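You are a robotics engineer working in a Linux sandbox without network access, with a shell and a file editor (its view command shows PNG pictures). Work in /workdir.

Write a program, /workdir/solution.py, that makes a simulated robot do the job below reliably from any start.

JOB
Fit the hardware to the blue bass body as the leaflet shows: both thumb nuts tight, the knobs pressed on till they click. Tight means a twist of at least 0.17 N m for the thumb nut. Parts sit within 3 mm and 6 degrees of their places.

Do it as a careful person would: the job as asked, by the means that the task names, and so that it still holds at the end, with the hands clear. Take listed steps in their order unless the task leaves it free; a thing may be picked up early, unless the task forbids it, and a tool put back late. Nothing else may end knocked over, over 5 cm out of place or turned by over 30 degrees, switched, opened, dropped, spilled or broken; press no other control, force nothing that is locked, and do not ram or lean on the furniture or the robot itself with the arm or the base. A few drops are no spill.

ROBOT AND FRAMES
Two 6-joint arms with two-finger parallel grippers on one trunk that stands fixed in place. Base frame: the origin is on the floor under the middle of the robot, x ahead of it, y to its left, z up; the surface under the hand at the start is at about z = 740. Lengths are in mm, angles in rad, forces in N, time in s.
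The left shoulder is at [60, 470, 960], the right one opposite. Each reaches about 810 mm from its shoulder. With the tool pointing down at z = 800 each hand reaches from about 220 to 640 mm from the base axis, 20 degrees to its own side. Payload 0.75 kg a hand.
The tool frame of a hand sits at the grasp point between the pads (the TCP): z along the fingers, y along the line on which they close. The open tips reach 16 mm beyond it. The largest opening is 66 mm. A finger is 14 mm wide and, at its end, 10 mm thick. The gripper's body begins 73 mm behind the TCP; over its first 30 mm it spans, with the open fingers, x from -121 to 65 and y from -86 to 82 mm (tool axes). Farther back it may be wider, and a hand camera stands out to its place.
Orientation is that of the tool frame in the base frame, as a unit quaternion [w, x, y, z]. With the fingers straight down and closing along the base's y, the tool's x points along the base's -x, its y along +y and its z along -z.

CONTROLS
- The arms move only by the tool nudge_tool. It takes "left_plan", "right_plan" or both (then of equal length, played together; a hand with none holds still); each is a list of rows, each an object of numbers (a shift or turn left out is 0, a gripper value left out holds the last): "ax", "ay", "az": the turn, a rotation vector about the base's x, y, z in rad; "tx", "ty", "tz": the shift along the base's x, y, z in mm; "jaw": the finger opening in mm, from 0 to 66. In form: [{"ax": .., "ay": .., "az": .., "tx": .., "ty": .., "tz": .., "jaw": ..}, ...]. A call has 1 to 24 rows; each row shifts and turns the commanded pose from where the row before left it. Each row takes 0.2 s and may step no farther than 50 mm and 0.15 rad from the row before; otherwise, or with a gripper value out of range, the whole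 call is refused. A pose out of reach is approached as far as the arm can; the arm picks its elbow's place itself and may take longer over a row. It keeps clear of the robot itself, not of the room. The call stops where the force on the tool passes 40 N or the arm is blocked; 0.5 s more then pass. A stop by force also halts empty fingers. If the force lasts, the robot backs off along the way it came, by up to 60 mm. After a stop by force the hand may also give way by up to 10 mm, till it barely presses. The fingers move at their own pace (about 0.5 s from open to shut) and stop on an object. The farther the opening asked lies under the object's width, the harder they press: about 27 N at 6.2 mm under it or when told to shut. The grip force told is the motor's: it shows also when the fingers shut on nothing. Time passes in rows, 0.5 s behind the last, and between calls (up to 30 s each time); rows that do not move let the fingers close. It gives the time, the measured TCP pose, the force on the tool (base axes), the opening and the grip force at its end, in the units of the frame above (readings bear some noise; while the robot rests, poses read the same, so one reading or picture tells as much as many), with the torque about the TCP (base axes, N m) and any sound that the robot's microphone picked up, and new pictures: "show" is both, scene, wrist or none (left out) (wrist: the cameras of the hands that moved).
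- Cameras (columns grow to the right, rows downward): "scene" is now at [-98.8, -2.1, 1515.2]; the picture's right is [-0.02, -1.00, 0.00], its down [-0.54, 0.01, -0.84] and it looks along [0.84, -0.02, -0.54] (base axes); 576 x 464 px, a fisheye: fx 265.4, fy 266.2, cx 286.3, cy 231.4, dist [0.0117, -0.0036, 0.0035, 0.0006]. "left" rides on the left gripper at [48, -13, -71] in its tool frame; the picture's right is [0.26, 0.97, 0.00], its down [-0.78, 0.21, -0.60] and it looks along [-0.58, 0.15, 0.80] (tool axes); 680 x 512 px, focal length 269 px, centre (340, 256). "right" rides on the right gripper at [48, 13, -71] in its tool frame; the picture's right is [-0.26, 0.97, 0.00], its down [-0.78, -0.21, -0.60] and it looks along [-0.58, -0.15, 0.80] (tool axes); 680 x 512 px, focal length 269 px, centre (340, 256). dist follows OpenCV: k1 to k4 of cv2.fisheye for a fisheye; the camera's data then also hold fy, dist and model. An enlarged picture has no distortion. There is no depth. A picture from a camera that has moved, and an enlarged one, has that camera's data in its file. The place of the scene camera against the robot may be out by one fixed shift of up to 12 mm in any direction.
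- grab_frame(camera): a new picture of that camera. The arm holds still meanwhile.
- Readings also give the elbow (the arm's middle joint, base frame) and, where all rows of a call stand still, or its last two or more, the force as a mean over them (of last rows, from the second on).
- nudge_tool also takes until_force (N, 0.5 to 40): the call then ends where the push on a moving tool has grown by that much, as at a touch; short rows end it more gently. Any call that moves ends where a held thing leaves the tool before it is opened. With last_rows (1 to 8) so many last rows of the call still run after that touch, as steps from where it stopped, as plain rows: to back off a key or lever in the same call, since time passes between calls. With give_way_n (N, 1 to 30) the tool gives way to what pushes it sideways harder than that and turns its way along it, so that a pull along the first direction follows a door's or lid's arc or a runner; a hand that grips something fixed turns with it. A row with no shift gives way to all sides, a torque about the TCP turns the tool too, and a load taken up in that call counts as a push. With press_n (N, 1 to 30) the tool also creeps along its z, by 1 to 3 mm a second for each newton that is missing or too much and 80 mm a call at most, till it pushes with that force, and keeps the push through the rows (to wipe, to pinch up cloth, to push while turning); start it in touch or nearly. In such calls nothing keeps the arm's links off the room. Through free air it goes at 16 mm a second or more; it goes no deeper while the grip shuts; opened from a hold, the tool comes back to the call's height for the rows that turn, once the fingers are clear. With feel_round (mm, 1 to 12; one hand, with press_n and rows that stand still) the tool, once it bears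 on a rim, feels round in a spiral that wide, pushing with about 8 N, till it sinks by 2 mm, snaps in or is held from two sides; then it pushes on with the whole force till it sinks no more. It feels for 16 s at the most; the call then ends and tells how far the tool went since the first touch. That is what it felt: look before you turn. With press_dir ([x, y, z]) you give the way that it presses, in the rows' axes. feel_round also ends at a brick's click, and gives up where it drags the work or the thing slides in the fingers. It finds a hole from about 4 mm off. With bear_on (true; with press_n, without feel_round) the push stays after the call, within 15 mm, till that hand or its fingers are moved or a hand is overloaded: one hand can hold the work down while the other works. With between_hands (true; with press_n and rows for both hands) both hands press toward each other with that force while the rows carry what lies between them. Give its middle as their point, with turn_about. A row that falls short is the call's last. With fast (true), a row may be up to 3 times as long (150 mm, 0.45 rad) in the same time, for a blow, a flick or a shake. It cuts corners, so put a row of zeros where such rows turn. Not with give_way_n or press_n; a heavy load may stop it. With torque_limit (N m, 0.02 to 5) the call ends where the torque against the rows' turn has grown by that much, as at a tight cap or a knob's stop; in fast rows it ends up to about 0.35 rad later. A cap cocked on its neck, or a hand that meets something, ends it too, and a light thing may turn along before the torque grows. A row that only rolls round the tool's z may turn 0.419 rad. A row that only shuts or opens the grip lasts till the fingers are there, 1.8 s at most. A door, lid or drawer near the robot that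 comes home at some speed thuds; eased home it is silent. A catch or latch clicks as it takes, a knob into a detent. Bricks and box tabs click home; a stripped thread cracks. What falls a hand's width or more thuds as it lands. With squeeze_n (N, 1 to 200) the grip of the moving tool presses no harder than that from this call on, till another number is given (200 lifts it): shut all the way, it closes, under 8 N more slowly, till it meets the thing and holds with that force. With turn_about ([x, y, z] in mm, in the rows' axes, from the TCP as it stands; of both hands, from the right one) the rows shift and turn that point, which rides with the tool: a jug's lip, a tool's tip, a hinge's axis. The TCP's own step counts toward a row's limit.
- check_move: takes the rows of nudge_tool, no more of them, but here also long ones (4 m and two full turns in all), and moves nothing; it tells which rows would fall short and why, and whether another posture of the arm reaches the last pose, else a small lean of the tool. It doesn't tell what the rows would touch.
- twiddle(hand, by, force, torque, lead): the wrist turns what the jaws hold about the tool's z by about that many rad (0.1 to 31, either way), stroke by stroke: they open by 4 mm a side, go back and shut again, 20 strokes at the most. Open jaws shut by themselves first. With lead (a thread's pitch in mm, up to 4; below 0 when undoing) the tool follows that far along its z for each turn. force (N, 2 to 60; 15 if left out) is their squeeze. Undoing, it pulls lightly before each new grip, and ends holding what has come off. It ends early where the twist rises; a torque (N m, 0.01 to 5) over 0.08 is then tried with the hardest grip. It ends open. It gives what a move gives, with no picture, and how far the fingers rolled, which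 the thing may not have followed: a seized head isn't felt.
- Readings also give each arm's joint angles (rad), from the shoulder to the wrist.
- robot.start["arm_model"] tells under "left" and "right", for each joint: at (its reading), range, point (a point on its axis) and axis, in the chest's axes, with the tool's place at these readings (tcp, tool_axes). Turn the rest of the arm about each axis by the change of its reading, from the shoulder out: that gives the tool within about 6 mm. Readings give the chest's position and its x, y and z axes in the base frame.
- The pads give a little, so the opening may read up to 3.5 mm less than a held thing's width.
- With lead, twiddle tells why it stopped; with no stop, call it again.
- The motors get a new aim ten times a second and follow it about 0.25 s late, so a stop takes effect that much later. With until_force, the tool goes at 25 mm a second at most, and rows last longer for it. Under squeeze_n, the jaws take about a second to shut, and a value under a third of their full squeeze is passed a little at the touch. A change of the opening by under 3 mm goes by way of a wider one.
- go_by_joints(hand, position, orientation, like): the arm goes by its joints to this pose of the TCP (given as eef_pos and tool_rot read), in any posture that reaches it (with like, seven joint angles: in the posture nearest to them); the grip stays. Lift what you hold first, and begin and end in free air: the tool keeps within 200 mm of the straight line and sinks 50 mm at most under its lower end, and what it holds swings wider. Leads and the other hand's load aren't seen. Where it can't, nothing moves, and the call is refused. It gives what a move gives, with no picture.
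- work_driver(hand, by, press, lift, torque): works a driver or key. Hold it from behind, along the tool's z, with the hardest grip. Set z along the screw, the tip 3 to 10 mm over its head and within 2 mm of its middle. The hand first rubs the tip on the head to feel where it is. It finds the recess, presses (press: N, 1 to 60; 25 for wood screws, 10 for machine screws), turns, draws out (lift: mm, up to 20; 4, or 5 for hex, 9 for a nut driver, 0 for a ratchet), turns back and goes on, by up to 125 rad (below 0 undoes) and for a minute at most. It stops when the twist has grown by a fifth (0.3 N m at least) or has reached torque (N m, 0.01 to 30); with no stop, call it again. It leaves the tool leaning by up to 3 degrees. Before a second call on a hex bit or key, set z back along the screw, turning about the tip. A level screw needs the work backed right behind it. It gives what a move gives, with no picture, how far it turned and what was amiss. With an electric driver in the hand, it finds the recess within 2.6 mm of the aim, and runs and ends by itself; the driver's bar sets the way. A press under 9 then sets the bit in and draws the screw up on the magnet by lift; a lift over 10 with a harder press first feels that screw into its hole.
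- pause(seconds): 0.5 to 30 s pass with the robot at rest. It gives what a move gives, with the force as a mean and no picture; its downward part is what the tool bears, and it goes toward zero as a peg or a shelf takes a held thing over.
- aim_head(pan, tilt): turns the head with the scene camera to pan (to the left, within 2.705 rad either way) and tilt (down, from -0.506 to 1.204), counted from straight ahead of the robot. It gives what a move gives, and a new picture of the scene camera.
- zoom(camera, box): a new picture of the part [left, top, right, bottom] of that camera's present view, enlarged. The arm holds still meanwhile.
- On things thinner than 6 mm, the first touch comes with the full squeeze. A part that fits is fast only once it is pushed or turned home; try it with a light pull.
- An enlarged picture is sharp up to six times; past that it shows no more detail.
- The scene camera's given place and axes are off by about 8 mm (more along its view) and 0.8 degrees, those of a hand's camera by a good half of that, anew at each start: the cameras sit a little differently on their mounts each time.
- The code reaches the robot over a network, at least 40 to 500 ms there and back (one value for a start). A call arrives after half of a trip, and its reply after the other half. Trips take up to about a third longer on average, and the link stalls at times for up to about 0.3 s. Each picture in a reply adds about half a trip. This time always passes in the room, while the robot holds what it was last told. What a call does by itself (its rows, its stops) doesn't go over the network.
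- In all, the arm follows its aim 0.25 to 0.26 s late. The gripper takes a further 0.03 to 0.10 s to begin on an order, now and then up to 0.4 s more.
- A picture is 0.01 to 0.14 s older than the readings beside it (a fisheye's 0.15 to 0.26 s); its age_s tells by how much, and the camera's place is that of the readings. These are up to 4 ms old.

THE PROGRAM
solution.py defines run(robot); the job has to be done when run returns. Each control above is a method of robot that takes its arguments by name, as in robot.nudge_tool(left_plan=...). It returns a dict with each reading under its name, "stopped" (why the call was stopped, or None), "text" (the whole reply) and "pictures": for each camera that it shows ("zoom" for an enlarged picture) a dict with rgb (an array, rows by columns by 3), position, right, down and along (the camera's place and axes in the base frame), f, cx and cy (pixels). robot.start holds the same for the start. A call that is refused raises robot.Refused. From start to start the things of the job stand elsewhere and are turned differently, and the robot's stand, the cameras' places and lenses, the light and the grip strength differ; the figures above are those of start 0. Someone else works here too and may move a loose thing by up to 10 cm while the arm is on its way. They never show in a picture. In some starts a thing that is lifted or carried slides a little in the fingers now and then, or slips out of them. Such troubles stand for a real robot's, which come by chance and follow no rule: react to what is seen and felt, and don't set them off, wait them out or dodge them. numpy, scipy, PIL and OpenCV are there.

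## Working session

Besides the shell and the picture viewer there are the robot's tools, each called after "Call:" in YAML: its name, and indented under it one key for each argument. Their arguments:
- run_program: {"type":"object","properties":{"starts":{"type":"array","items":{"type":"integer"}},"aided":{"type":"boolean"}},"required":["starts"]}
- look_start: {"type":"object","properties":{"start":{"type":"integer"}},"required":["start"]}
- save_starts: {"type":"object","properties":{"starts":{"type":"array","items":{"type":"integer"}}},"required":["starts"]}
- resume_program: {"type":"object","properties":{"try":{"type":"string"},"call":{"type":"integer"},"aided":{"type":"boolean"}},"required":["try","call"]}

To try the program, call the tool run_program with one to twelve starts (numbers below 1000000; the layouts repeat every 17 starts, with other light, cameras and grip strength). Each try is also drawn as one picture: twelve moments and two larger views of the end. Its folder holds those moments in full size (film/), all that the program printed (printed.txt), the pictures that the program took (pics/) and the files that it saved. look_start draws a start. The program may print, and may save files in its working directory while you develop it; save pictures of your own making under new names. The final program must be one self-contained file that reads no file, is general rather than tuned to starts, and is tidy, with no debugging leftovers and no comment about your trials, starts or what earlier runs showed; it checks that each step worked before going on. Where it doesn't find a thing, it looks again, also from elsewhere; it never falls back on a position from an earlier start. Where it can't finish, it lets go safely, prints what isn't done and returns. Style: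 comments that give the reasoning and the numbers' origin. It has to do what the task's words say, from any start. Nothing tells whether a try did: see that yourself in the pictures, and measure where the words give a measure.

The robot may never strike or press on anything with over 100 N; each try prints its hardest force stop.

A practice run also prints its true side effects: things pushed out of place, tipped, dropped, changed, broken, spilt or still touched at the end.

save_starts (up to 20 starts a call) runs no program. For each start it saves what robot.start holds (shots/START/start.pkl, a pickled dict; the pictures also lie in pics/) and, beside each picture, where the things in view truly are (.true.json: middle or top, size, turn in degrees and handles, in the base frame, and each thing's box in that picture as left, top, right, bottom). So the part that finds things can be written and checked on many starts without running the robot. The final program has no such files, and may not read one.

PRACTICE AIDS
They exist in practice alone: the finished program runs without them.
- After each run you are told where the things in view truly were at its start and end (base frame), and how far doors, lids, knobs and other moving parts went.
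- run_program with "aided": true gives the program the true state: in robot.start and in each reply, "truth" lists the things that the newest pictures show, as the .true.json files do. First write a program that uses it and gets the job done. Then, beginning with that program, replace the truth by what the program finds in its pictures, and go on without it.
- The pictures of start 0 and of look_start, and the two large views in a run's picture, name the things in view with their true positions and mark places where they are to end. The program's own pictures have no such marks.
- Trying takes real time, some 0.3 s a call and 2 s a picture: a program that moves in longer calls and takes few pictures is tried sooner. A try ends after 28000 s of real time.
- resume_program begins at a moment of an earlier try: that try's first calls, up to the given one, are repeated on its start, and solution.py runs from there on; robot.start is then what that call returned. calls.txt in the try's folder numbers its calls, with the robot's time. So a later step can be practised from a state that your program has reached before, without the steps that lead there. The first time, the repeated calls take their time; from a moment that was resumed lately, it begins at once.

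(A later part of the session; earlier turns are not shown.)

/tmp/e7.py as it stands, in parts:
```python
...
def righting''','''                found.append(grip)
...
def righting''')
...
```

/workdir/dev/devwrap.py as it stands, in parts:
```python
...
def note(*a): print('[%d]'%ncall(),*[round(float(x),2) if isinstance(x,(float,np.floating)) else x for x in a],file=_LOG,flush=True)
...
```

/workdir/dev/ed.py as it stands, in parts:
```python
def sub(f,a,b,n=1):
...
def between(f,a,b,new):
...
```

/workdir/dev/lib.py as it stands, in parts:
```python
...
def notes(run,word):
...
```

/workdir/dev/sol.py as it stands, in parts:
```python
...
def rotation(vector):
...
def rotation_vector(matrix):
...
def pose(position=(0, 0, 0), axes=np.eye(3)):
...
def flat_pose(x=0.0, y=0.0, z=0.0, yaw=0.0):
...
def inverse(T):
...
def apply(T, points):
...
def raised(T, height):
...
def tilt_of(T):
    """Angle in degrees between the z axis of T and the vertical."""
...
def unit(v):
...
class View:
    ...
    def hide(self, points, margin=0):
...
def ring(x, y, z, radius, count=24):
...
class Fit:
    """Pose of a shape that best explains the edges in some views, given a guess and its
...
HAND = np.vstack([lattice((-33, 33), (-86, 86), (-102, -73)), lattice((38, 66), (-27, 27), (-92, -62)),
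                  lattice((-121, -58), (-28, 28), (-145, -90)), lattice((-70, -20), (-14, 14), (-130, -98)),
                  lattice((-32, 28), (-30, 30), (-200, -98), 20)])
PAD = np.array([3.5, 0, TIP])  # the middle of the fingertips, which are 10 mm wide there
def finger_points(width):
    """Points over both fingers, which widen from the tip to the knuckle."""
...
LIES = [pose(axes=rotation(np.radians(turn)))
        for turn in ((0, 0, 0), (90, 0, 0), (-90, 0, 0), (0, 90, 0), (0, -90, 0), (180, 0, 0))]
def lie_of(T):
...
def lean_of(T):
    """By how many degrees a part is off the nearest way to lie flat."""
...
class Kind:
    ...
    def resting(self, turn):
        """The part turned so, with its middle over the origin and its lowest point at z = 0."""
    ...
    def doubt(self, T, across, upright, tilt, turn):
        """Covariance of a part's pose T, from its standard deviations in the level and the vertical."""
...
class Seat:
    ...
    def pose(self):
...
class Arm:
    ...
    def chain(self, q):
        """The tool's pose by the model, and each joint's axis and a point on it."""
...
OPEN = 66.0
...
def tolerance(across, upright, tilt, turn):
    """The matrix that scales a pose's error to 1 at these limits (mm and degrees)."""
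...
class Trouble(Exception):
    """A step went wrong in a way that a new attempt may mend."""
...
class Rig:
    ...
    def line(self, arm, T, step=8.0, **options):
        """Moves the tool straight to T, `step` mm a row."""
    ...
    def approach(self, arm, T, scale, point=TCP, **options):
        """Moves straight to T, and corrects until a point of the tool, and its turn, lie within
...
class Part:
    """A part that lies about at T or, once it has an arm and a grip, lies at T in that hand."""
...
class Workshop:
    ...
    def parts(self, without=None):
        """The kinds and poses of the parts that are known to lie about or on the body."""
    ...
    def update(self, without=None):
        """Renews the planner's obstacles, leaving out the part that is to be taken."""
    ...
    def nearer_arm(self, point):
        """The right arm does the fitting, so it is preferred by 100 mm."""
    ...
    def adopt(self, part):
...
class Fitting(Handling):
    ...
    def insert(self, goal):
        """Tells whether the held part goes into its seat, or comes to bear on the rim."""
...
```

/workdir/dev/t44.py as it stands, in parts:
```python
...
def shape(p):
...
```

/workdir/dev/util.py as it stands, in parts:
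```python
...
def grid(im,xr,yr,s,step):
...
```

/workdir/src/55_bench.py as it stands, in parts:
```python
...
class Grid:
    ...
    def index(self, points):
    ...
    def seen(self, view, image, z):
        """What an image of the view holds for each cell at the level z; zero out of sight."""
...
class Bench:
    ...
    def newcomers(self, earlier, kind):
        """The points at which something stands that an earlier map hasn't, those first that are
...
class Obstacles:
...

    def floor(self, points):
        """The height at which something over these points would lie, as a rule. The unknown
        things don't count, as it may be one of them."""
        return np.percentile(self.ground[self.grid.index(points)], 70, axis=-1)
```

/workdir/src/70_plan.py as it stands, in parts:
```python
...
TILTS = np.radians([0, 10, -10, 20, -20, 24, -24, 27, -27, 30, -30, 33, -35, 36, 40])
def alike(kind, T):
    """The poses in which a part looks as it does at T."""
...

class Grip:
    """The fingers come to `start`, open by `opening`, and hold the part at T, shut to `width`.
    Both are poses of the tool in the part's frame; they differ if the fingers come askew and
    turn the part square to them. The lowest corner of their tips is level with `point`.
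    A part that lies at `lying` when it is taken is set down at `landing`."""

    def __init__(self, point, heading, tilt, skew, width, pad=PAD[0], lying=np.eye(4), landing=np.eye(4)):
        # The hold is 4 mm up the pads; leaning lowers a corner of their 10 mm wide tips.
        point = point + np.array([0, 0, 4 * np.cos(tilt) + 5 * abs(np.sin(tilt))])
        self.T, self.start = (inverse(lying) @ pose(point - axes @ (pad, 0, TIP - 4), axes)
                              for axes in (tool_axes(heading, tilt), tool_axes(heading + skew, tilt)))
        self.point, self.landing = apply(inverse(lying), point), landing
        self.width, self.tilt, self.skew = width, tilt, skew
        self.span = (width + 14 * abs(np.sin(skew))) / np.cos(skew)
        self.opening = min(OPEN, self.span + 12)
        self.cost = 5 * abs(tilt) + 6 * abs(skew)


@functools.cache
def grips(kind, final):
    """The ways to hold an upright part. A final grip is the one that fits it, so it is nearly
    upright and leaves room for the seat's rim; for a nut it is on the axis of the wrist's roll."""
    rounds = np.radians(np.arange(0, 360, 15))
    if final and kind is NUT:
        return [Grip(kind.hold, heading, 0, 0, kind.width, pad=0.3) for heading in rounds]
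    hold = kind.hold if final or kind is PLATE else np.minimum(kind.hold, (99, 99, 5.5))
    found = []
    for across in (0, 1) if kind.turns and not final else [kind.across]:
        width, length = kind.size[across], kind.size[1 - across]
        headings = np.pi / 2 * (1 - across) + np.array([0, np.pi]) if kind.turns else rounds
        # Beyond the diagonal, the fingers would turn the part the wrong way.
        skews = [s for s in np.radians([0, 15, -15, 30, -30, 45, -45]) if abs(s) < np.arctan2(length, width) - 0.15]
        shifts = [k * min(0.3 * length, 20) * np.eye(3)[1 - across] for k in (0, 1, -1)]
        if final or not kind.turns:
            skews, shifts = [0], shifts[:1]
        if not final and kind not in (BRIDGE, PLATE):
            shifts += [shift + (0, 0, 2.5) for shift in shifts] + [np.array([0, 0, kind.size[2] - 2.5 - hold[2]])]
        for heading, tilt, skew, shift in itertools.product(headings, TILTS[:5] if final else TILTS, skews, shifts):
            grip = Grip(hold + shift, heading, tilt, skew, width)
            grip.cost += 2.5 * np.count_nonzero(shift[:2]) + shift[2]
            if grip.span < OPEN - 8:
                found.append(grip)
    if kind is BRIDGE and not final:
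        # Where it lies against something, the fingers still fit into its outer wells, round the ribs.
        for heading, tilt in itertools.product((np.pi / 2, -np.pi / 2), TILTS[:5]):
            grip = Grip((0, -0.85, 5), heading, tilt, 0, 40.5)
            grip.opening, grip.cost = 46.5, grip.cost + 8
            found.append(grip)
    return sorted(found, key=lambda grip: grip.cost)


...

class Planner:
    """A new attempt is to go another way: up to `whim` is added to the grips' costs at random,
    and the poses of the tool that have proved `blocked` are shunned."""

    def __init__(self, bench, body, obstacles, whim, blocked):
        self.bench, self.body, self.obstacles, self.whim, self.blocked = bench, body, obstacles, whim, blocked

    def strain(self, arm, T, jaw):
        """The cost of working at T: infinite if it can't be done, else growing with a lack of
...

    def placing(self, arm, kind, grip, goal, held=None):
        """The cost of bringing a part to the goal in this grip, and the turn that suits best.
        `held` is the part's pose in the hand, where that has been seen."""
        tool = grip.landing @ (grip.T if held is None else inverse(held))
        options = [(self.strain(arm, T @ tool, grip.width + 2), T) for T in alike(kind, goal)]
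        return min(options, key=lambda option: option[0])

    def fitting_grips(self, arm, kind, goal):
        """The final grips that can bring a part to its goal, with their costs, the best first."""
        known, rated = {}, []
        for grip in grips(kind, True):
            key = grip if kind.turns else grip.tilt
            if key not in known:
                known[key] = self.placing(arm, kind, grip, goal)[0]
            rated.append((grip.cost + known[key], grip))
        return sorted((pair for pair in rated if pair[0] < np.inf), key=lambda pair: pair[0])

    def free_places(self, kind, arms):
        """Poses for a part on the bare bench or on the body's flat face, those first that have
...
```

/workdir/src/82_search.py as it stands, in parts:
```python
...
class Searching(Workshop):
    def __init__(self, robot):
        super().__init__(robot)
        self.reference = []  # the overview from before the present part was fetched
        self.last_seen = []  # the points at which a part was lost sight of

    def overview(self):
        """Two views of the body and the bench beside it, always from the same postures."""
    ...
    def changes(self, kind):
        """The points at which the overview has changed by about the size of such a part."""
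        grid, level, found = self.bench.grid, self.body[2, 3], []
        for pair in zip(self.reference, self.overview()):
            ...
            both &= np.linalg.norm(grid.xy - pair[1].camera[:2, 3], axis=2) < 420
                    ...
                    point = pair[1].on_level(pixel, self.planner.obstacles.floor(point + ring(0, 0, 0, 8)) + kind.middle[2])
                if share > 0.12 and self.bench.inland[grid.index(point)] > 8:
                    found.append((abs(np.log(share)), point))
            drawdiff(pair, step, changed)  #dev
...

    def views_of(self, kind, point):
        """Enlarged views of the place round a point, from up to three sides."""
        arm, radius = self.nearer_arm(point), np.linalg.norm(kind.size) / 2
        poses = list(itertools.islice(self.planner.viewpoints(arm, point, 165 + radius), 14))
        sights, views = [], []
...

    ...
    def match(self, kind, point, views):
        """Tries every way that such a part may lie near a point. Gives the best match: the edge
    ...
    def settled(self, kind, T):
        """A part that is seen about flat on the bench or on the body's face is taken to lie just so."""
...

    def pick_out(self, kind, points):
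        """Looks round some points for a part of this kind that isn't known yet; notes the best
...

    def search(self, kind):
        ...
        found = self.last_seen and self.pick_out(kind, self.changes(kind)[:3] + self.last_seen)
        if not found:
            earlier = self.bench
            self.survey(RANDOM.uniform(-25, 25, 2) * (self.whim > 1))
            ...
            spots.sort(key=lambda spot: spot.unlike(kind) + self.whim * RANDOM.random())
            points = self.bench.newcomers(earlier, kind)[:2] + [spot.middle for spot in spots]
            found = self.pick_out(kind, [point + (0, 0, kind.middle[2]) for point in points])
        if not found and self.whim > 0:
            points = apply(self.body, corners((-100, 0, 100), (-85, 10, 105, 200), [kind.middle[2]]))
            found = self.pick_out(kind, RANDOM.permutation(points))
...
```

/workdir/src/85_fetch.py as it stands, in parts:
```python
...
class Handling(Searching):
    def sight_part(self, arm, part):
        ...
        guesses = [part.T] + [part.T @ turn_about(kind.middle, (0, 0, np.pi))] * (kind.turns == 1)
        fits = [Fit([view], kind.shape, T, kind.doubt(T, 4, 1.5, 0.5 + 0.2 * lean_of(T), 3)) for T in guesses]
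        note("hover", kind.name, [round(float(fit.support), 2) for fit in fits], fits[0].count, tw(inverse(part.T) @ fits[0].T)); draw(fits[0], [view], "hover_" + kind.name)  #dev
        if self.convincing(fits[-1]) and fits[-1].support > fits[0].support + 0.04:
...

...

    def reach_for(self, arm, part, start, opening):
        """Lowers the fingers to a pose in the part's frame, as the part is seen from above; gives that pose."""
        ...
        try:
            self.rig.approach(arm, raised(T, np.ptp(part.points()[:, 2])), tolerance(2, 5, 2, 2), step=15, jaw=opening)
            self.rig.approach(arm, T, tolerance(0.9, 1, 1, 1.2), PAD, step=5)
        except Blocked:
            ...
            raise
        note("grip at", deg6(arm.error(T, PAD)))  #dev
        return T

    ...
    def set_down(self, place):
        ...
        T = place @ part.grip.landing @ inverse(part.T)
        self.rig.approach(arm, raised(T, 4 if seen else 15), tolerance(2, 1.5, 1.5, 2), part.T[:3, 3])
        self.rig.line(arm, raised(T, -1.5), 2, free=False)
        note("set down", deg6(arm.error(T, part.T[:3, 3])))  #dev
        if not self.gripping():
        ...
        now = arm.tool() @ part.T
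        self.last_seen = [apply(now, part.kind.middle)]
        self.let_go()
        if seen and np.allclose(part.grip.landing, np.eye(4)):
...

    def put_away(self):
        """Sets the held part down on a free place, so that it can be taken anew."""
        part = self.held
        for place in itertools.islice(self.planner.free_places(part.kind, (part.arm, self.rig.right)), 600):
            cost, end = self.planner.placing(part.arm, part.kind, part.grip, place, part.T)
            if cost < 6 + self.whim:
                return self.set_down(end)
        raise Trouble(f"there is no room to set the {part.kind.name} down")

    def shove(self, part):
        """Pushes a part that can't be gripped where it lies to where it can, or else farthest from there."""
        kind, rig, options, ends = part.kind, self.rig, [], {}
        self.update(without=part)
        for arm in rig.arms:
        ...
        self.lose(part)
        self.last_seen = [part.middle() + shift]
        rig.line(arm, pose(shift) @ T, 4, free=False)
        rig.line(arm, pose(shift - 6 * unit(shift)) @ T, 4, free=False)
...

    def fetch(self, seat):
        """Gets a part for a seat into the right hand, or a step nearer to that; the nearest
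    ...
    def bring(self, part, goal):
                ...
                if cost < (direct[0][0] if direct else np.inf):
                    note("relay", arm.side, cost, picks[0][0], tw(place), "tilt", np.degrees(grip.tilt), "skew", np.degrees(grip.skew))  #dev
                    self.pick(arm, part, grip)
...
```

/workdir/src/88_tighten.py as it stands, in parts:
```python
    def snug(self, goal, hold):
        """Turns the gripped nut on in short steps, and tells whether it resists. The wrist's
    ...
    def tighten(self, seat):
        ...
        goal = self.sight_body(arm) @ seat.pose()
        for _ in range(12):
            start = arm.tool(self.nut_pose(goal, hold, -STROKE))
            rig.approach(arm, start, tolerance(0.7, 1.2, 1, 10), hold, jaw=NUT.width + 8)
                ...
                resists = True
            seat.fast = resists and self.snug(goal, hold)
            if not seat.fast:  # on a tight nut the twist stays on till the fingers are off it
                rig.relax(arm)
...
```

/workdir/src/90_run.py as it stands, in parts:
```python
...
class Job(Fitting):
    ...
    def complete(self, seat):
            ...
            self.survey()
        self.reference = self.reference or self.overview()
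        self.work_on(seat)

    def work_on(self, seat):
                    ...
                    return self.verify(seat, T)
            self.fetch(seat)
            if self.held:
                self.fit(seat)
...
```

```bash
cd /workdir && cat src/40_arm.py src/60_rig.py && cat dev/t57.py dev/x14.py dev/ed.py && tail -30 notes.txt
```

```text
# ---------------------------------------------------------------------------
# One arm: kinematics, calibration and motion
# ---------------------------------------------------------------------------

JOINTS = [0, 1, 3, 4, 5, 6]  # the readings list seven joints, of which the third is fixed
TCP = np.zeros(3)


class Arm:
    """Joint angles are always those of the readings. The arm truly stands at these plus
    `offsets`, and its camera sits at `mount` in the tool's frame; both are calibrated."""

    SCATTER = np.array([0.6, 2.0, 1.2, 0.6, 0.6, 0.6]) / 1000

    def __init__(self, side, start):
        self.side = side
        model = start["arm_model"][side]
        chest = np.array(start["chest position"], float)
        self.rest = np.array(model["at"])[JOINTS]
        self.limits = np.array(model["range"])[JOINTS]
        self.pivots = np.array(model["point"])[JOINTS] + chest
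        self.axes = unit(np.array(model["axis"])[JOINTS])
        u, _, vt = np.linalg.svd(np.array(model["tool_axes"]).T)
        self.rest_tool = pose(np.array(model["tcp"]) + chest, u @ vt)
        self.shoulder = self.pivots[1]
        self.length = np.linalg.norm(self.pivots[[2, 4]] - self.pivots[[1, 2]], axis=1).sum()
        self.wrist_in_tool = apply(inverse(self.rest_tool), self.pivots[4])
        self.offsets = np.zeros(6)
        self.read(start)
        self.given_mount = inverse(self.chain(self.q)[0]) @ picture_pose(start["pictures"][side])
        self.mount = self.given_mount
        self.rebase()

    def chain(self, q):
        """The tool's pose by the model, and each joint's axis and a point on it."""
        R, t = np.eye(3), np.zeros(3)
        axes, pivots = np.empty((6, 3)), np.empty((6, 3))
        for j in range(6):
            axes[j], pivots[j] = R @ self.axes[j], R @ self.pivots[j] + t
            R = R @ rotation(self.axes[j] * (q[j] - self.rest[j]))
            t = pivots[j] - R @ self.pivots[j]
        return pose(t, R) @ self.rest_tool, axes, pivots

    def jacobian(self, q):
        T, axes, pivots = self.chain(q)
        return T, np.vstack([np.cross(axes, T[:3, 3] - pivots).T, axes.T])

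    def tool(self, q=None):
        """Where the tool truly is."""
        return self.chain((self.q if q is None else q) + self.offsets)[0]

    def converge(self, T, q):
        """Joint angles of the plain model for the pose T, or None (Newton's method)."""
        for _ in range(40):
            now, J = self.jacobian(q)
            error = np.r_[T[:3, 3] - now[:3, 3], rotation_vector(T[:3, :3] @ now[:3, :3].T)]
            if abs(error[:3]).max() < 0.005 and abs(error[3:]).max() < 3e-5:
                return q
            step = np.linalg.lstsq(J, error, rcond=None)[0]
            q = q + step * min(1, 0.5 / abs(step).max())
            q[2] = max(q[2], 0.3)  # the elbow stays up
        return None

    def wrist(self, T):
        """From the shoulder to the wrist, with the tool at T."""
        return apply(T, self.wrist_in_tool) - self.shoulder

    def may_reach(self, T):
        return np.linalg.norm(self.wrist(T)) < 0.99 * self.length

    def joints_for(self, T, near=None, easy=True):
        """Joint angles that truly bring the tool to T, or None if it is out of (easy) reach."""
        wrist = self.wrist(T)
        if np.linalg.norm(wrist) > (0.985 if easy else 0.997) * self.length:
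            return None
        if near is None:
            rest = self.pivots[4] - self.shoulder
            swing = wrap(np.arctan2(wrist[1], wrist[0]) - np.arctan2(rest[1], rest[0]))
            near = np.array([self.rest[0] + swing * self.axes[0, 2], 0.4, 1.4, 0, 1.2, self.rest[5]])
            now, axes, _ = self.chain(near)
            across = T[:3, 1] - axes[5] * (T[:3, 1] @ axes[5])
            near[5] += np.arctan2(np.cross(now[:3, 1], across) @ axes[5], now[:3, 1] @ across)
        q = self.converge(T, near + self.offsets)
        if q is None:
            return None
        q = wrap(q - self.offsets)
        # Clear of the joints' ends, and of the straight wrist, where two joints line up. The
        # shoulder's end is what limits the reach at the bench, so less is given away there.
        margin = np.array([0.25, 0.06, 0.25, 0.25, 0.17, 0.25]) * (1 if easy else 0.25)
        inside = (q > self.limits[:, 0] + margin).all() and (q < self.limits[:, 1] - margin).all()
        return q if inside and q[4] > 0.15 + margin[4] and abs(q[3]) < 1.6 - margin[3] else None

    def read(self, reply):
        """Takes in a reply. The joint readings are rounded to 0.001 rad (0.5 mm at the
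        tool), so they are sharpened with the tool's position, which comes to 0.1 mm."""
        q = np.array(reply[self.side + "_joint angles"])[JOINTS]
        T, J = self.jacobian(q)
        axes = quaternion_axes(reply[self.side + "_tool_rot"])
        error = np.r_[reply[self.side + "_eef_pos"] - T[:3, 3], rotation_vector(axes @ T[:3, :3].T)]
        weight = np.repeat([1 / 0.05, 1 / 0.0007], 3)
        rows = np.vstack([J * weight[:, None], np.eye(6) / 0.0004])
        self.q = q + np.linalg.lstsq(rows, np.r_[error * weight, np.zeros(6)], rcond=None)[0]
        self.width = reply[self.side + "_gripper_width"]
        self.grip = reply[self.side + "_grasp_force"]

    def joints_at(self, picture):
        """The joint angles at which a picture was taken, from its camera's stated pose."""
        q = self.converge(picture_pose(picture) @ inverse(self.given_mount), self.q)
        return self.q if q is None else q

    def friction(self, q):
        """How far each joint trails its command (rad); measured in free air. The shoulder's
        share grows with the load on it, so with the tool's distance."""
        reach = np.linalg.norm(self.chain(q)[2][4, :2] - self.shoulder[:2])
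        return np.array([1.9, 3 + 0.0245 * reach, 5.5, 2.1, 2.5, 1.9]) / 1000

    def sag(self, q):
        """The twist by which the command must lead the tool to make up for the weight of the
        arm and the hand; fitted to moves in free air."""
        T, _, pivots = self.chain(q)
        reach, height = (pivots[4] - self.shoulder) * (1, 1, 0), pivots[4, 2] - self.shoulder[2]
        shift = (0.0096 - 5e-5 * height) * reach + (0, 0, 0.046 * np.linalg.norm(reach))
        lever = T[:3, :3] @ (0.0084, 0, 0.009) + 5.3e-5 * reach
        return np.r_[shift, np.cross(lever, (0, 0, 1))]

    def rebase(self):
        """At the start and after a stop, the robot's command is the one that holds the arm still.
        It is not told, so `bias` takes up the error of this guess: a shift in the base's axes
        and a turn in the tool's, which is how the rows carry it along."""
        self.bias, self.lessons = np.zeros(6), 0
        self.command = self.chain(self.q + self.lag(self.q))[0]

    def lag(self, q):
        """How far the command must lie ahead of each joint for it to feel no pull."""
        T, J = self.jacobian(q)
        return np.linalg.solve(J, self.sag(q) + np.r_[self.bias[:3], T[:3, :3] @ self.bias[3:]])

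    def lead(self):
        """How much farther ahead than that the command lies now."""
        slack = self.q + self.lag(self.q)
        commanded = self.converge(self.command, slack)
        return np.zeros(6) if commanded is None else commanded - slack

    def learn_lag(self, before):
        """A joint that has just moved rests at the rim of its friction, give or take 5 mrad;
        so `bias` is averaged over some eight moves."""
        moved = self.q - before
        surprise = (self.lead() - np.sign(moved) * self.friction(self.q)) * (abs(moved) > 0.002)
        self.lessons += 1
        T, J = self.jacobian(self.q)
        twist = J @ surprise / min(self.lessons, 8)
        self.bias = self.bias + np.r_[twist[:3], twist[3:] @ T[:3, :3]]

    def command_for(self, q, before, heavy):
        """The commanded pose that makes the joints go from `before` to q. A heavy hand has its
        shoulder on the point of giving way, so it follows whatever sinks under it."""
        way = np.clip((q - before) / 0.001, -1, 1)
        way[1] = 1 if heavy else way[1]
        return self.chain(q + self.lag(q) + way * self.friction(q))[0]

    def leverage(self, point):
        """How a point of the tool shifts, and the tool turns, with each joint."""
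        now, axes, pivots = self.chain(self.q + self.offsets)
        return np.vstack([np.cross(axes, apply(now, point) - pivots).T, axes.T])

    def swung(self, rise, point=TCP):
        """Joint angles at which the shoulder alone has raised a point of the tool by so much."""
        return self.q + np.eye(6)[1] * rise / self.leverage(point)[2, 1]

    def correction(self, T, point, scale):
        """Joint angles that bring a point of the tool nearer to where it is at T. A joint
        that is set going stops a little at random, so only those are used that gain more
        than they scatter: for the last fraction of a millimetre, those of the wrist."""
        J, error = scale @ self.leverage(point), scale @ self.error(T, point)
        best = (np.inf, None)
        for choice in range(64):
            used = choice >> np.arange(6) & 1
            step = np.linalg.solve((J * used).T @ (J * used) + 0.01 * np.eye(6), (J * used).T @ error)
            cost = np.sum((error - J @ step) ** 2) + np.sum((J * used * self.SCATTER) ** 2)
            best = min(best, (cost, choice, step))
        return self.q + best[2]

    def error(self, T, point):
        """What a point of the tool, and its turn, still lack of the pose T (base axes)."""
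        now = self.tool()
        return np.r_[apply(T, point) - apply(now, point), rotation_vector(T[:3, :3] @ now[:3, :3].T)]

    def rows_to(self, commands, stretch=1):
        """The rows of nudge_tool that lead through these commanded poses."""
        rows = []
        for T in commands:
            change = np.r_[T[:3, 3] - self.command[:3, 3], rotation_vector(T[:3, :3] @ self.command[:3, :3].T)]
            count = int(max(np.linalg.norm(change[:3]) / 48, np.linalg.norm(change[3:]) / 0.145) / stretch) + 1
            rows += [dict(zip(("tx", "ty", "tz", "ax", "ay", "az"), map(float, change / count))) for _ in range(count)]
            self.command = T
        return rows



# ---------------------------------------------------------------------------
# The robot: moving, gripping and looking
# ---------------------------------------------------------------------------

OPEN = 66.0
FULL = 200  # the value of squeeze_n that lifts the limit


def tolerance(across, upright, tilt, turn):
    """The matrix that scales a pose's error to 1 at these limits (mm and degrees)."""
    return np.diag(1 / np.r_[across, across, upright, np.radians([tilt, tilt, turn])])


class Trouble(Exception):
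    """A step went wrong in a way that a new attempt may mend."""


class Blocked(Trouble):
    """The hand has met something."""


class Rig:
    def __init__(self, robot):
        self.robot = robot
        self.lenses = robot.start["pictures"]
        self.left, self.right = self.arms = [Arm(side, robot.start) for side in ("left", "right")]
        self.clicks = 0

    def call(self, control, **arguments):
        try:
            reply = getattr(self.robot, control)(**arguments)
        except self.robot.Refused as refusal:
            raise Trouble(f"a call was refused: {refusal}") from refusal
        if "left_eef_pos" in reply:
            for arm in self.arms:
                arm.read(reply)
        self.clicks += any(sound in reply["text"] for sound in ("snap", "click"))
        return reply

    def play(self, arm, rows, **options):
        """Runs rows, 24 at a time. A stop makes the measured pose the commanded one; it means
        a collision or a lost part."""
        for k in range(0, len(rows), 24):
            reply = self.call("nudge_tool", **{arm.side + "_plan": rows[k:k + 24]}, **options)
            if reply["stopped"] or "out of reach" in reply["text"]:
                arm.rebase()
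                raise Blocked(reply["stopped"] or "a pose is out of reach")
        return reply

    def follow(self, arm, path, jaw=None, free=True, pace=0.11, heavy=False, **options):
        """Moves through a list of joint angles, `pace` rad a row. Only a move in free air
        tells the arm's lag."""
        commands, before = [], arm.q
        for q in path:
            count = int(abs(q - before).max() / pace) + 1
            commands += [arm.command_for(before + (q - before) * (k + 1) / count, before, heavy) for k in range(count)]
            last, before = before, q
        rows = arm.rows_to(commands, 3 if options.get("fast") else 1)
        if jaw is not None:
            rows[0]["jaw"] = float(jaw)
        reply = self.play(arm, rows, **options)
        if free:
            arm.learn_lag(last)
        return reply

    def line(self, arm, T, step=8.0, **options):
        """Moves the tool straight to T, `step` mm a row."""
        start, path = arm.tool(), [arm.q]
        change = to_twist(inverse(start) @ T)
        count = int(np.linalg.norm(change[:3]) / step) + 1
        for k in range(count):
            path.append(arm.joints_for(start @ from_twist(change * (k + 1) / count), path[-1], easy=False))
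            if path[-1] is None:
                raise Trouble("a straight move is out of reach")
        return self.follow(arm, path[1:], **options)

    def approach(self, arm, T, scale, point=TCP, **options):
        """Moves straight to T, and corrects until a point of the tool, and its turn, lie within
        the tolerance. At rest a joint sticks harder than in motion, so one that hasn't followed
        is given more. In free air that ends within 2 mm of the goal."""
        self.line(arm, T, **options)
        owed = np.zeros(6)
        for tries in range(12):
            error = arm.error(T, point)
            off = np.linalg.norm(error[:3])
            if abs(scale @ error).max() < 1 or tries > 1 and off > 6 or tries > 7 and off < 3:
                break
            before = arm.q
            step = arm.correction(T, point, scale) - before
            owed *= owed * step > 0
            self.follow(arm, [before + step + owed])
            owed = np.clip(owed + 0.0025 * np.sign(step), -0.008, 0.008) * (abs(arm.q - before) < 0.3 * abs(step))
        error = arm.error(T, point)
        STATS.append((tries, abs(scale @ error).max(), 1 / scale[0, 0]))  #dev
        if np.linalg.norm(error[:3]) > 3 and abs(scale @ error).max() > 1.5:
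            note("blocked", deg6(error), arm.lead() * 1000)  #dev
            self.relax(arm)
            raise Blocked("something is in the hand's way")

    def relax(self, arm):
        """Takes the push out of the arm, so that it doesn't spring when the fingers open."""
        self.follow(arm, [arm.q], free=False)

    def lift(self, arm, height):
        """Raises the hand, by the shoulder alone if it can't go straight up."""
        top = raised(arm.tool(), height)
        try:
            self.line(arm, top, 6)
        except Trouble:
            self.follow(arm, [arm.swung(top[2, 3] - arm.tool()[2, 3])], pace=0.02)

    def set_jaw(self, arm, width, **options):
        return self.play(arm, [{"jaw": float(width)}, {}], **options)

    def look(self, arm, points=None, margin=8, mask=True):
        """A view from the hand's camera, enlarged round the points if there are any."""
        if points is None:
            picture = self.call("grab_frame", camera=arm.side)["pictures"][arm.side]
        else:
            whole = View(self.lenses[arm.side], arm.tool() @ arm.mount)
            pixels, depth = whole.project(points)
            full = np.array(whole.open.shape[::-1], float)
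            low, high = np.clip(pixels.min(0), 0, full), np.clip(pixels.max(0), 0, full)
            # At over 5 pixels a mm, knurls and chamfers would spoil the match with the plain shapes.
            scale = whole.f / depth.mean()
            size = full * np.clip(((high - low + 2 * margin * scale) / full).max(), np.clip(scale / 5.2, 1 / 6, 0.95), 0.95)
            corner = np.clip((low + high - size) / 2, 0, full - size)
            box = [int(v) for v in np.r_[corner, corner + size]]
            picture = self.call("zoom", camera=arm.side, box=box)["pictures"]["zoom"]
        q = arm.joints_at(picture)
        view = View(picture, arm.tool(q) @ arm.mount)
        view.arm, view.q = arm, q
        if mask:
            self.hide_fingers(arm, view)
        return view

    @staticmethod
    def hide_fingers(arm, view):
        for piece in finger_pieces(arm.width):
            view.hide(apply(view.camera @ inverse(arm.mount), piece), 2 + 0.003 * view.f)
# planning checks for lying parts and shoves, offline
from lib import *
import time
m=module(build.devsource([]))
J=m.restore(sorted(glob.glob('/workdir/runs/024_start70/ckpt/*.pkl'))[0],None)
K={k.name:k for k in vars(m).values() if isinstance(k,m.Kind)}
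for p in J.loose: p.kind=K[p.kind.name]
print({k.name:[len(m.righting_grips(k,l)) for l in range(1,6)] for k in K.values()})
part=next(p for p in J.loose if p.kind.name=='bridge'); sys.path.insert(0,'/workdir/dev')
c,l=notes('024_start70','direct bridge')[-1]; part.T=untw(np.array(l[l.index('[')+1:l.index(']')].split(),float)); print(l)
class Stop(Exception): pass
def rf(*a): raise Stop
J.reach_for=rf; m.note=print; t=time.time()
try: J.fetch(J.seats[0])
except Stop: pass
print(time.time()-t)
J.update(without=part); ob=J.planner.obstacles; g=ob.grid
H=np.array([ob.levels[ob.distances[i,j]==0].max() for i in range(80,220) for j in range(170,340)]).reshape(140,170)-739
im=cv2.applyColorMap(np.clip(np.sqrt(np.maximum(H,0))*25,0,255).astype(np.uint8),cv2.COLORMAP_TURBO)[...,::-1].copy(); im[g.polygon(part.points())[80:220,170:340]]//=2; im[g.polygon(part.points())[80:220,170:340]]+=100
save(cv2.resize(im[::-1,::-1],None,fx=4,fy=4,interpolation=0))
print({(a.side,tuple(s.round())):round(c,1) for a in J.rig.arms for c,_,o,s in sorted(J.planner.shoves(a,part.kind,part.T),key=lambda x:-x[0])})
# forced drops: each listed seat has its part dropped once on the way
def main(robot):
    J=resumed(robot) or Job(robot); S=J.seats
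    seed=int(abs(robot.start['left_eef_pos'][0]*10+robot.start['right_eef_pos'][1]*1000)); rng=np.random.default_rng(seed)
    if J.bench is None: J.persist('bench',J.prepare)
    if not hasattr(J,'todo'): note("lacking",[k.name for k in J.lacking()]); J.todo=list(SETS[seed%len(SETS)]); J.dropped=set(); checkpoint(J,'surveyed')
    fit=Job.fit
    def dropping(self,seat):
        k=S.index(seat)
        if k in self.dropped: return fit(self,seat)
        self.dropped.add(k); arm=self.held.arm; T0=arm.tool(); goal=(self.body@seat.pose())[:3,3]
        for n in range(50):
            p=T0[:3,3]+(goal-T0[:3,3])*rng.uniform(.1,.95)+rng.normal(0,10,3); p[2]=self.body[2,3]+rng.uniform(45,70)+n
            a=rng.uniform(0,7); T=pose(p,rotation(np.r_[np.cos(a),np.sin(a),0]*rng.uniform(0,TILT.get(seat.kind.name,.4)))@T0[:3,:3])
            try:
                if arm.joints_for(T) is None or self.planner.obstacles.around(apply(T,np.vstack([HAND,apply(self.held.T,seat.kind.points)])))<15: continue
                self.travel(arm,T); break
            except Trouble: pass
        note('DROP',seat.kind.name,tw(arm.tool())[:3])
        self.rig.set_jaw(arm,OPEN); self.rig.set_jaw(arm,0); arm.width=min(arm.width,1)
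        raise Trouble('dropped on purpose')
    Job.fit=dropping
    Job.tighten=lambda self,seat:setattr(seat,'part',seat.pose())
    verify=Job.verify
    def loosely(self,seat,seen=None):
        if seat.kind is NUT: seat.part=raised(seat.pose(),4); note('RESULT nut skipped'); return self.update()
        return verify(self,seat,seen)
    Job.verify=loosely
    while J.todo:
        seat=S[J.todo[0]]; J.reference=[] if not J.last_seen else J.reference
        try:
            part=next((p for p in J.loose if p.kind is seat.kind),None)
            if part and J.todo[0] in (0,7,9,3) and J.todo[0] not in J.dropped and not J.last_seen and not J.held:
                J.reference=J.overview(); J.update(without=part); note('EXTRA',seat.kind.name)
                picks=J.planner.picks(J.rig.right,part.T,[(g.cost,g) for g in grips(BRIDGE,False) if g.width<45]) if seat.kind is BRIDGE and seed%4 else []
                if picks: J.pick(J.rig.right,part,picks[0][1]); J.put_away()
                else: J.shove(part)
        except Trouble as t: note('TROUBLE extra',t); J.back_off()
        try:
            if seat.base is None or seat.base.part is not None: J.persist(seat.kind.name,J.complete,seat)
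        except Trouble as t:
            note('GAVE UP',seat.kind.name); print('GAVE UP',seat.kind.name); J.last_seen=[]
            if J.held: J.let_go()
        J.todo.pop(0); checkpoint(J,'done '+seat.kind.name)
    J.leave()
Job.ATTEMPTS=5
TILT={'thumb nut':.9,'saddle':.9,'knob':.8,'thumb rest':.8,'battery':.8,'pickup':.6}
SETS=[(0,1,3,2,4),(7,9,11,12,13),(10,11,12,0,3,1)]
run=guarded(main)
def sub(f,a,b,n=1):
    f='/workdir/'+f; s=open(f).read(); assert s.count(a)>=1,(f,a); open(f,'w').write(s.replace(a,b,n))
def between(f,a,b,new):
    f='/workdir/'+f; s=open(f).read(); i=s.index(a); j=s.index(b,i) if b else len(s); open(f,'w').write(s[:i]+new+s[j:])tail: cannot open 'notes.txt' for reading: No such file or directory
```

```bash
cd /workdir && cp -r src /tmp/src_ctx10 && cat > /tmp/e1.py <<'EOF'
import sys; sys.path.insert(0,'/workdir/dev')
from ed import *
P='src/70_plan.py'
between(P,'class Grip:','        # The hold is 4 mm up','''class Grip:
    """The fingers come to `start`, open by `opening`, and hold the part at T, shut to `width`.
    Both are poses of the tool in the part's frame; they differ if the fingers come askew and
    turn the part square to them. The lowest corner of their tips is level with `point`. A part
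    that lies at `lying` when it is taken is let go at `landing`, and topples from there to `rests`."""

    def __init__(self, point, heading, tilt, skew, width, pad=PAD[0], lying=np.eye(4)):
''')
sub(P,"        self.point, self.landing = apply(inverse(lying), point), landing\n        self.width, self.tilt, self.skew = width, tilt, skew\n",
"        self.landing = self.rests = np.eye(4)\n        self.width, self.tilt = width, tilt\n")
between(P,'@functools.cache\ndef righting_grips','class Planner:','''@functools.cache
def righting_grips(kind, lie, angles=(85, 72, 60, 0)):
    """The ways to take a part that has fallen over, and to set it down turned so far toward
    upright that it topples the rest of the way. One on its top gets onto its side first.
    Where there is no room for that, it is only moved, if need be by its very top."""
    lying, found = kind.resting(LIES[lie]), []
    size, on_top = np.ptp(apply(lying, kind.points), axis=0), lie == len(LIES) - 1
    pivots = np.vstack([np.eye(2, 3), -np.eye(2, 3)]) if on_top else [unit(rotation_vector(LIES[lie][:3, :3]))]
    for pivot, degrees in itertools.product(pivots, angles):
        excess = degrees - np.degrees(np.arctan2(size[:2] @ abs(pivot[1::-1]), size[2]))
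        if degrees and excess < 9:
            continue
        landing, rests = (flat_pose(*kind.middle[:2]) @ kind.resting(pose(axes=rotation(-angle * pivot)) @ lying)
                          for angle in np.radians([degrees, 90 * (degrees > 0)]))
        # A round part on its side would be squeezed out by fingers that don't reach below its axis.
        higher = size[2] - (9 if degrees else 2.5) if kind.turns or on_top else size[2] / 2 - 3
        for quarter, tilt, height in itertools.product(range(4), TILTS, (size[2] / 2 - 5, higher)):
            grip = Grip((0, 0, height), quarter * np.pi / 2, tilt, 0, size[1 - quarter % 2], lying=lying)
            grip.landing, grip.rests = landing, rests
            grip.cost += 100 / excess if degrees else 13
            lowest = [apply(landing @ grip.T, points)[:, 2].min() for points in (HAND, finger_points(grip.opening))]
            if grip.span < OPEN - 4 and lowest[0] > 8 and lowest[1] > 0.5:
                found.append(grip)
    return sorted(found, key=lambda grip: grip.cost)


def any_grips(kind, T):
    """The grips by which a part at T can be moved, with their costs."""
    return [(grip.cost, grip) for grip in (righting_grips(kind, lie_of(T)) if lie_of(T) else grips(kind, False))]


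''')
sub(P,"whim, blocked\n\n    def strain","whim, blocked\n        self.rightings = {}\n\n    def strain")
between(P,'    def placing(','    def fitting_grips','''    def righting(self, arm, kind, P):
        """The cost of taking a part at P so as to turn it upright; 30 stands for no way."""
        key = (arm, P.round(2).tobytes())
        if lie_of(P) and key not in self.rightings:
            best = 30
            for grip in righting_grips(kind, lie_of(P), (85, 72, 60)):
                if grip.cost < best:
                    best = min(best, grip.cost + self.strain(arm, P @ grip.start, grip.opening))
            self.rightings[key] = best
        return self.rightings.get(key, 0)

    def placing(self, arm, kind, grip, goal, held=None):
        """The cost of bringing a part to the goal in this grip, and the turn that suits best.
        `held` is the part's pose in the hand, where that has been seen."""
        tool = grip.landing @ (grip.T if held is None else inverse(held))
        options = [(self.strain(arm, T @ tool, grip.width + 2), T) for T in alike(kind, goal)]
        options = [(cost + (cost < np.inf and self.righting(arm, kind, T @ grip.rests)), T) for cost, T in options]
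        return min(options, key=lambda option: option[0])

''')
F='src/85_fetch.py'
sub(F,"""        fits = [Fit([view], kind.shape, T, kind.doubt(T, 4, 1.5, 0.5 + 0.2 * lean_of(T), 3)) for T in guesses]
""","""        upright = 0.3 if lie_of(part.T) else 1.5  # a bare outline, without the top's marks, tells the height badly
        fits = [Fit([view], kind.shape, T, kind.doubt(T, 4, upright, 0.5 + 0.2 * lean_of(T), 3)) for T in guesses]
""")
between(F,"        try:\n            self.rig.approach(arm, raised(T, np.ptp","        note(\"grip at\"","""        with self.noting_blocks(T):
            self.rig.approach(arm, raised(T, np.ptp(part.points()[:, 2])), tolerance(2, 5, 2, 2), step=15, jaw=opening)
            self.rig.approach(arm, T, tolerance(0.9, 1, 1, 1.2), PAD, step=5)
""")
sub(F,"    def reach_for(",'''    @contextlib.contextmanager
    def noting_blocks(self, T):
        """If the hand is blocked on its way to T, later plans shun that pose."""
        try:
            yield
        except Blocked:
            self.blocked.append(T)
            raise

    def reach_for(''')
sub(F,"""        self.rig.approach(arm, raised(T, 4 if seen else 15), tolerance(2, 1.5, 1.5, 2), part.T[:3, 3])
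        self.rig.line(arm, raised(T, -1.5), 2, free=False)
""","""        with self.noting_blocks(T):
            self.rig.approach(arm, raised(T, 4 if seen else 15), tolerance(2, 1.5, 1.5, 2), part.T[:3, 3])
            self.rig.line(arm, raised(T, -1.5), 2, free=False)
""")
sub(F,', "tilt", np.degrees(grip.tilt), "skew", np.degrees(grip.skew))',', "tilt", np.degrees(grip.tilt), "lands", tilt_of(grip.landing), lie_of(grip.rests))')
between(F,"    def put_away(self):","    def shove(",'''    def put_away(self):
        """Sets the held part down on a free place, so that it can be taken anew."""
        part, options = self.held, []
        for place in itertools.islice(self.planner.free_places(part.kind, (part.arm, self.rig.right)), 600):
            options.append(self.planner.placing(part.arm, part.kind, part.grip, place, part.T))
            if options[-1][0] < 5 + self.whim + len(options) / 20:
                break
        cost, end = min(options, key=lambda option: option[0], default=(np.inf, None))
        if cost == np.inf:
            raise Trouble(f"there is no room to set the {part.kind.name} down")
        self.set_down(end)

''')
S='src/82_search.py'
sub(S,"""                if share > 0.12 and self.bench.inland[grid.index(point)] > 8:
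""","""                known = any(abs(point - other)[:2].max() < 20 for other in self.last_seen)
                if share > 0.12 and self.bench.inland[grid.index(point)] > 8 and not known:
""")
sub(S,"""        arm, radius = self.nearer_arm(point), np.linalg.norm(kind.size) / 2
        poses""","""        arm, radius = self.nearer_arm(point), np.linalg.norm(kind.size) / 2
        poses""")
between(S,"    def pick_out(","        if not found:\n            earlier",'''    def credible(self, kind, T):
        """Whether a part can lie at T: over the bench, not in the air and not inside something."""
        middle = apply(T, kind.middle)
        lowest = self.planner.obstacles.floor(apply(T, kind.points), 30)
        return self.bench.inland[self.bench.grid.index(middle)] > 4 and lowest < middle[2] < self.body[2, 3] + 45

    def pick_out(self, kind, points):
        """Looks round some points for a part of this kind that isn't known yet; notes the best
        match. Where the part is, about 0.8 of its edges are found; where it isn't, seldom over 0.6."""
        known = [T for other, T in self.parts() if other is kind]
        points, visited, matches = iter(points), [], []
        while len(visited) < 7 and (point := next(points, None)) is not None:
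            point = np.r_[point[:2], self.planner.obstacles.floor(point + ring(0, 0, 0, 8)) + kind.middle[2]]
            views = [] if any(abs(point - other)[:2].max() < 20 for other in visited) else self.views_of(kind, point)
            if not views:
                continue
            visited.append(point)
            for view, T, piece in itertools.product(views, known, kind.shape.pieces):
                view.hide(apply(T, piece), 6)
            score, support, T = self.match(kind, point, views)
            if self.credible(kind, T):
                if support > 0.62:
                    matches.append((support, T))
                if support > 0.5:  # what lay at the rim of the views is worth a look of its own
                    points = itertools.chain([apply(T, kind.middle)], points)
                if support > 0.75 and score > 60:
                    break
        if matches:
            self.adopt(Part(kind, self.settled(kind, max(matches, key=lambda match: match[0])[1])))
        return bool(matches)

    def leads(self, kind):
        yield self.last_seen[0]
        yield from self.changes(kind)[:3]
        yield from self.last_seen[1:]

    def search(self, kind):
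        """Looks where the part was last and where things have changed; then at what stands on
        the bench, the new things first; then all over the body."""
        self.update()
        found = self.last_seen and self.pick_out(kind, self.leads(kind))
''')
sub(S,"""            points = self.bench.newcomers(earlier, kind)[:2] + [spot.middle for spot in spots]
            found = self.pick_out(kind, [point + (0, 0, kind.middle[2]) for point in points])
""","""            found = self.pick_out(kind, self.bench.newcomers(earlier, kind)[:2] + [spot.middle for spot in spots])
""")
sub(S,"(-85, 10, 105, 200), [kind.middle[2]]))","(-85, 10, 105, 200), [0]))")
sub(S,"from before the present part was fetched","from before a part was last reached for")
sub(F,"        self.last_seen = [apply(now, part.kind.middle)]\n","        self.last_seen.insert(0, apply(now, part.kind.middle))\n")
sub(F,"        self.last_seen = [part.middle() + shift]\n","        self.last_seen.insert(0, part.middle() + shift)\n")
B='src/55_bench.py'
sub(B,"def floor(self, points):","def floor(self, points, percentile=70):")
sub(B,"self.grid.index(points)], 70, axis","self.grid.index(points)], percentile, axis")
R='src/90_run.py'
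sub(R,"            self.reference = []\n","")
sub(R,"        self.reference = self.reference or self.overview()\n","")
sub(R,"            self.fetch(seat)\n","            self.reference = self.overview()\n            self.fetch(seat)\n")
T='src/88_tighten.py'
sub(T,"        for _ in range(12):\n","        resisted = 0\n        for _ in range(14):\n")
sub(T,"            seat.fast = resists and self.snug(goal, hold)\n","""            # A weak grip may slip before the reading gets so high; then more strokes would add nothing.
            resisted = (resisted + 1) * resists
            seat.fast = resists and self.snug(goal, hold) or resisted > 4
""")
EOF
python3 /tmp/e1.py && grep -n "\.skew\|grip\.point\|\.point\b" src/*.py dev/devwrap.py; cat dev/r.sh dev/n.sh; cat dev/lib.py | head -50; for r in runs/024_* runs/025_*; do dev/n.sh $(basename $r) 1 100000 200 | grep -a " held " ; done | awk '{for(i=1;i<=NF;i++) if($i=="held"){k=$(i+1); j=i+2; if($(i+2)!~/^[0-9]/){k=k $(i+2); j++}; print k,$(j),$(j+1)}}' | sort | awk '{n[$1]++; c[$1]=c[$1]" "$3} END{for(k in n) print k, n[k], c[k]}' | python3 -c "
import sys,numpy as np
for l in sys.stdin:
    a=l.split(); print(a[0],a[1],np.percentile(np.array(a[2:],float),[0,5,25,50,75,100]))"
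```

```text
#!/bin/bash
# r.sh run from to width: the recovery story
/workdir/dev/n.sh $1 ${2:-0} ${3:-99999} 400 | grep -a "TROUBLE\|DROP\|located\|shove\|EXTRA\|GAVE\|relay\|width\|blocked\|hover\|set down\|IN \|changes\|grip at\|Trace\|Error" | sed 's/\[ /[/g; s/\.\([0-9]\)[0-9]/.\1/g; s/thumb //g; s/\. / /g; s/\.\]/]/g;s/\.,/,/g' | cut -c1-${4:-130}
#!/bin/bash
# n.sh run from to width
grep -av "\] body\|finger \|inspect\|landmarks\|CHECKPOINT\|shut \[\|fwd \[\|snug\|^ " /workdir/runs/$1/notes.txt | awk -F'[][]' -v a=${2:-0} -v b=${3:-99999} '$2>=a && $2<=b' | sed 's/np.float64//g; s/array//g; s/  */ /g' | cut -c1-${4:-170}
import sys; sys.path.insert(0,'/workdir'); sys.path.insert(0,'/workdir/dev')
import build, pickle, glob, json, os
from PIL import Image
from mont import mont
open('/workdir/dev/sol.py','w').write(build.source())
from sol import *
np.set_printoptions(precision=2,suppress=True,linewidth=170)
def load(f):
    f=f.replace('.png','').replace('.json','')
    d=json.load(open(f+'.json')); d={k:(np.array(v) if isinstance(v,list) else v) for k,v in d.items()}
    d['rgb']=np.array(Image.open(f+'.png').convert('RGB')); d['name']=f
    return d
def save(im,f='/workdir/pics/m.png'): Image.fromarray(im).save(f)
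def bright(im,g=.6): return (255*(im/255.)**g).astype(np.uint8)
def oldrun(run):
    "start dict and list of (camera, picture, readings, tag) of an exploration run"
    L=pickle.load(open(f'/workdir/runs/{run}/log.pkl','rb')); st=dict(L[0][2])
    st['pictures']={c:load(f'/workdir/runs/{run}/pics/000_{c}') for c in('left','right','scene')}
    fs=[f for f in sorted(glob.glob(f'/workdir/runs/{run}/pics/*.png')) if not os.path.basename(f).startswith('000')]
    E=[e for e in L[1:] if e[3]]; assert len(E)==len(fs),(len(E),len(fs))
    return st,[(e[1].get('camera','scene'),load(f),e[2],e[4]) for e,f in zip(E,fs)]
def overlay(fit,views,k=0,g=.6):
    im=bright(views[k].rgb,g).copy(); im[views[k].open==0]=(im[views[k].open==0]*.6+[40,0,40]).astype(np.uint8)
    if fit.count:
        p=fit.profiles
        for u,m,v in zip(p.pixels,fit.matched,p.view_of):
            if v==k: cv2.circle(im,tuple((u*16).round().astype(int)),16,(0,255,0) if m else (255,0,0),-1,cv2.LINE_AA,4)
    return im
def rectify(view,T,xr,yr,z,s,step=None):
    X,Y=np.meshgrid(np.arange(xr[0],xr[1],1/s),np.arange(yr[1],yr[0],-1/s))
    im=sample(view.rgb,view.project(apply(T,np.stack([X,Y,np.full_like(X,z)],-1)))[0],cv2.INTER_CUBIC).copy()
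    if step:
        for x in np.arange(np.ceil(xr[0]/step)*step,xr[1],step):
            c=int(round((x-xr[0])*s)); im[::4,c:c+1]=(255,255,0); cv2.putText(im,'%g'%x,(c,10),0,.35,(0,255,255))
        for y in np.arange(np.ceil(yr[0]/step)*step,yr[1],step):
            r=int(round((yr[1]-y)*s)); im[r:r+1,::4]=(255,255,0); cv2.putText(im,'%g'%y,(0,r),0,.35,(0,255,255))
    return im
def plot(series,f='/workdir/pics/m.png',w=1700,h=190):
    "series: list of panels, each a list of 1-d arrays"
    cols=[(255,80,80),(80,255,80),(90,160,255),(255,255,0),(255,0,255)]; out=[]
    for panel in series:
        im=np.zeros((h,w,3),np.uint8); lo=min(np.nanmin(a) for a in panel); hi=max(np.nanmax(a) for a in panel)+1e-9
        st=10**np.floor(np.log10((hi-lo)/2)); st*=2 if (hi-lo)/st>10 else 1
        Y=lambda v:int(h-6-(v-lo)/(hi-lo)*(h-12))
        for g in np.arange(np.ceil(lo/st)*st,hi,st): im[Y(g)]=50; cv2.putText(im,'%g'%round(g,4),(0,Y(g)+4),0,.35,(200,200,200))
        for a,c in zip(panel,cols):
            p=[(int(35+k*(w-45)/max(1,len(a)-1)),Y(v)) for k,v in enumerate(a) if v==v]
            cv2.polylines(im,[np.array(p)],False,c,1,cv2.LINE_AA)
            for u in p: cv2.circle(im,u,2,c,-1)
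        im[-1]=200; out.append(im)
battery 30 [ 46.    49.45 112.25 114.5  121.   128.  ]
pickup 58 [170. 174. 179. 182. 186. 192.]
thumbrest 34 [ 34.    58.85  89.    91.5   96.75 102.  ]Traceback (most recent call last):
  File "<string>", line 4, in <module>
    a=l.split(); print(a[0],a[1],np.percentile(np.array(a[2:],float),[0,5,25,50,75,100]))
                                               ~~~~~~~~^^^^^^^^^^^^^
ValueError: could not convert string to float: 'tool;'
```

```bash
cd /workdir && python3 - <<'EOF'
import re,glob,numpy as np,collections
D=collections.defaultdict(list)
for f in sorted(glob.glob('runs/02[45]_*/notes.txt')):
    L=[re.search(r'\] held ([a-z ]+) ([0-9.]+) (\d+) \[(.*?)\]',l) for l in open(f,errors='ignore')]
    L=[m for m in L if m]
    for a,b in zip(L[::2],L[1::2]):
        D[a[1]].append((f[5:16],float(a[2]),int(a[3]),float(b[2]),int(b[3]),np.array(b[4].split(),float)))
for k,v in D.items():
    print(k,len(v),np.percentile([x[2] for x in v],[0,5,25,50,100]))
    for x in v:
        if x[3]>x[1]+.08 or x[1]<.55: print('   ',x[0],'%.2f %d -> %.2f %d'%x[1:5],x[5].round(1))
EOF
```

```text
bridge 18 [291.   296.95 333.5  344.5  365.  ]
thumb nut 31 [25.  30.  71.5 75.  98. ]
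    025_start73 0.40 36 -> 0.69 59 [ 0.9  0.  13.6  1.5 -4.1 -0.4]
saddle 77 [13.  28.4 53.  78.  87. ]
    024_start65 0.81 64 -> 0.99 80 [ -2.8   1.6  -3.2   2.3 -12.4  -0.6]
    024_start65 0.85 68 -> 0.97 78 [-0.   0.6  3.9  1.7 -0.8 -0.5]
    024_start67 0.89 72 -> 1.00 78 [-0.1 -0.9  3.8  1.4 -0.1 -0.1]
    024_start69 0.69 60 -> 0.96 82 [ 0.6  0.3 -3.9  6.7 -1.3 -0.4]
    025_start73 0.45 21 -> 0.84 32 [ -1.   -0.7 -10.9  -0.3  -9.8   0.5]
    025_start73 0.36 13 -> 0.72 26 [  1.2  -0.7   0.7  -1.3 -20.8  -1.1]
    025_start73 0.89 32 -> 1.00 35 [ 4.2 -2.5  0.2 -0.2 -0.8 -0.9]
    025_start74 0.90 74 -> 0.99 83 [-0.4 -0.3 -0.3 -1.6 -0.5 -0.5]
    025_start78 0.87 39 -> 1.00 43 [-0.3  0.9 -1.3 10.6  0.6 -0.3]
    025_start79 0.70 21 -> 0.83 25 [ 4.9  0.6 -0.2  1.2 -1.2 -0.6]
pickup 29 [174.  176.4 179.  182.  191. ]
thumb rest 17 [ 34.  62.  89.  91. 102.]
    024_start68 0.85 69 -> 0.99 79 [ 2.4  0.3  0.8  1.9 -0.2  0.5]
    024_start69 0.35 34 -> 0.39 40 [ 0.9 -0.1  0.  -0.3 -4.8  2.4]
battery 15 [ 49.   49.7 113.  115.  127. ]
control plate 11 [247.  256.  278.5 311.  332. ]
knob 35 [39. 48. 50. 53. 64.]
    025_start78 0.80 39 -> 0.90 45 [ 0.1  0.2  0.8  1.2  1.6 -0.1]
```

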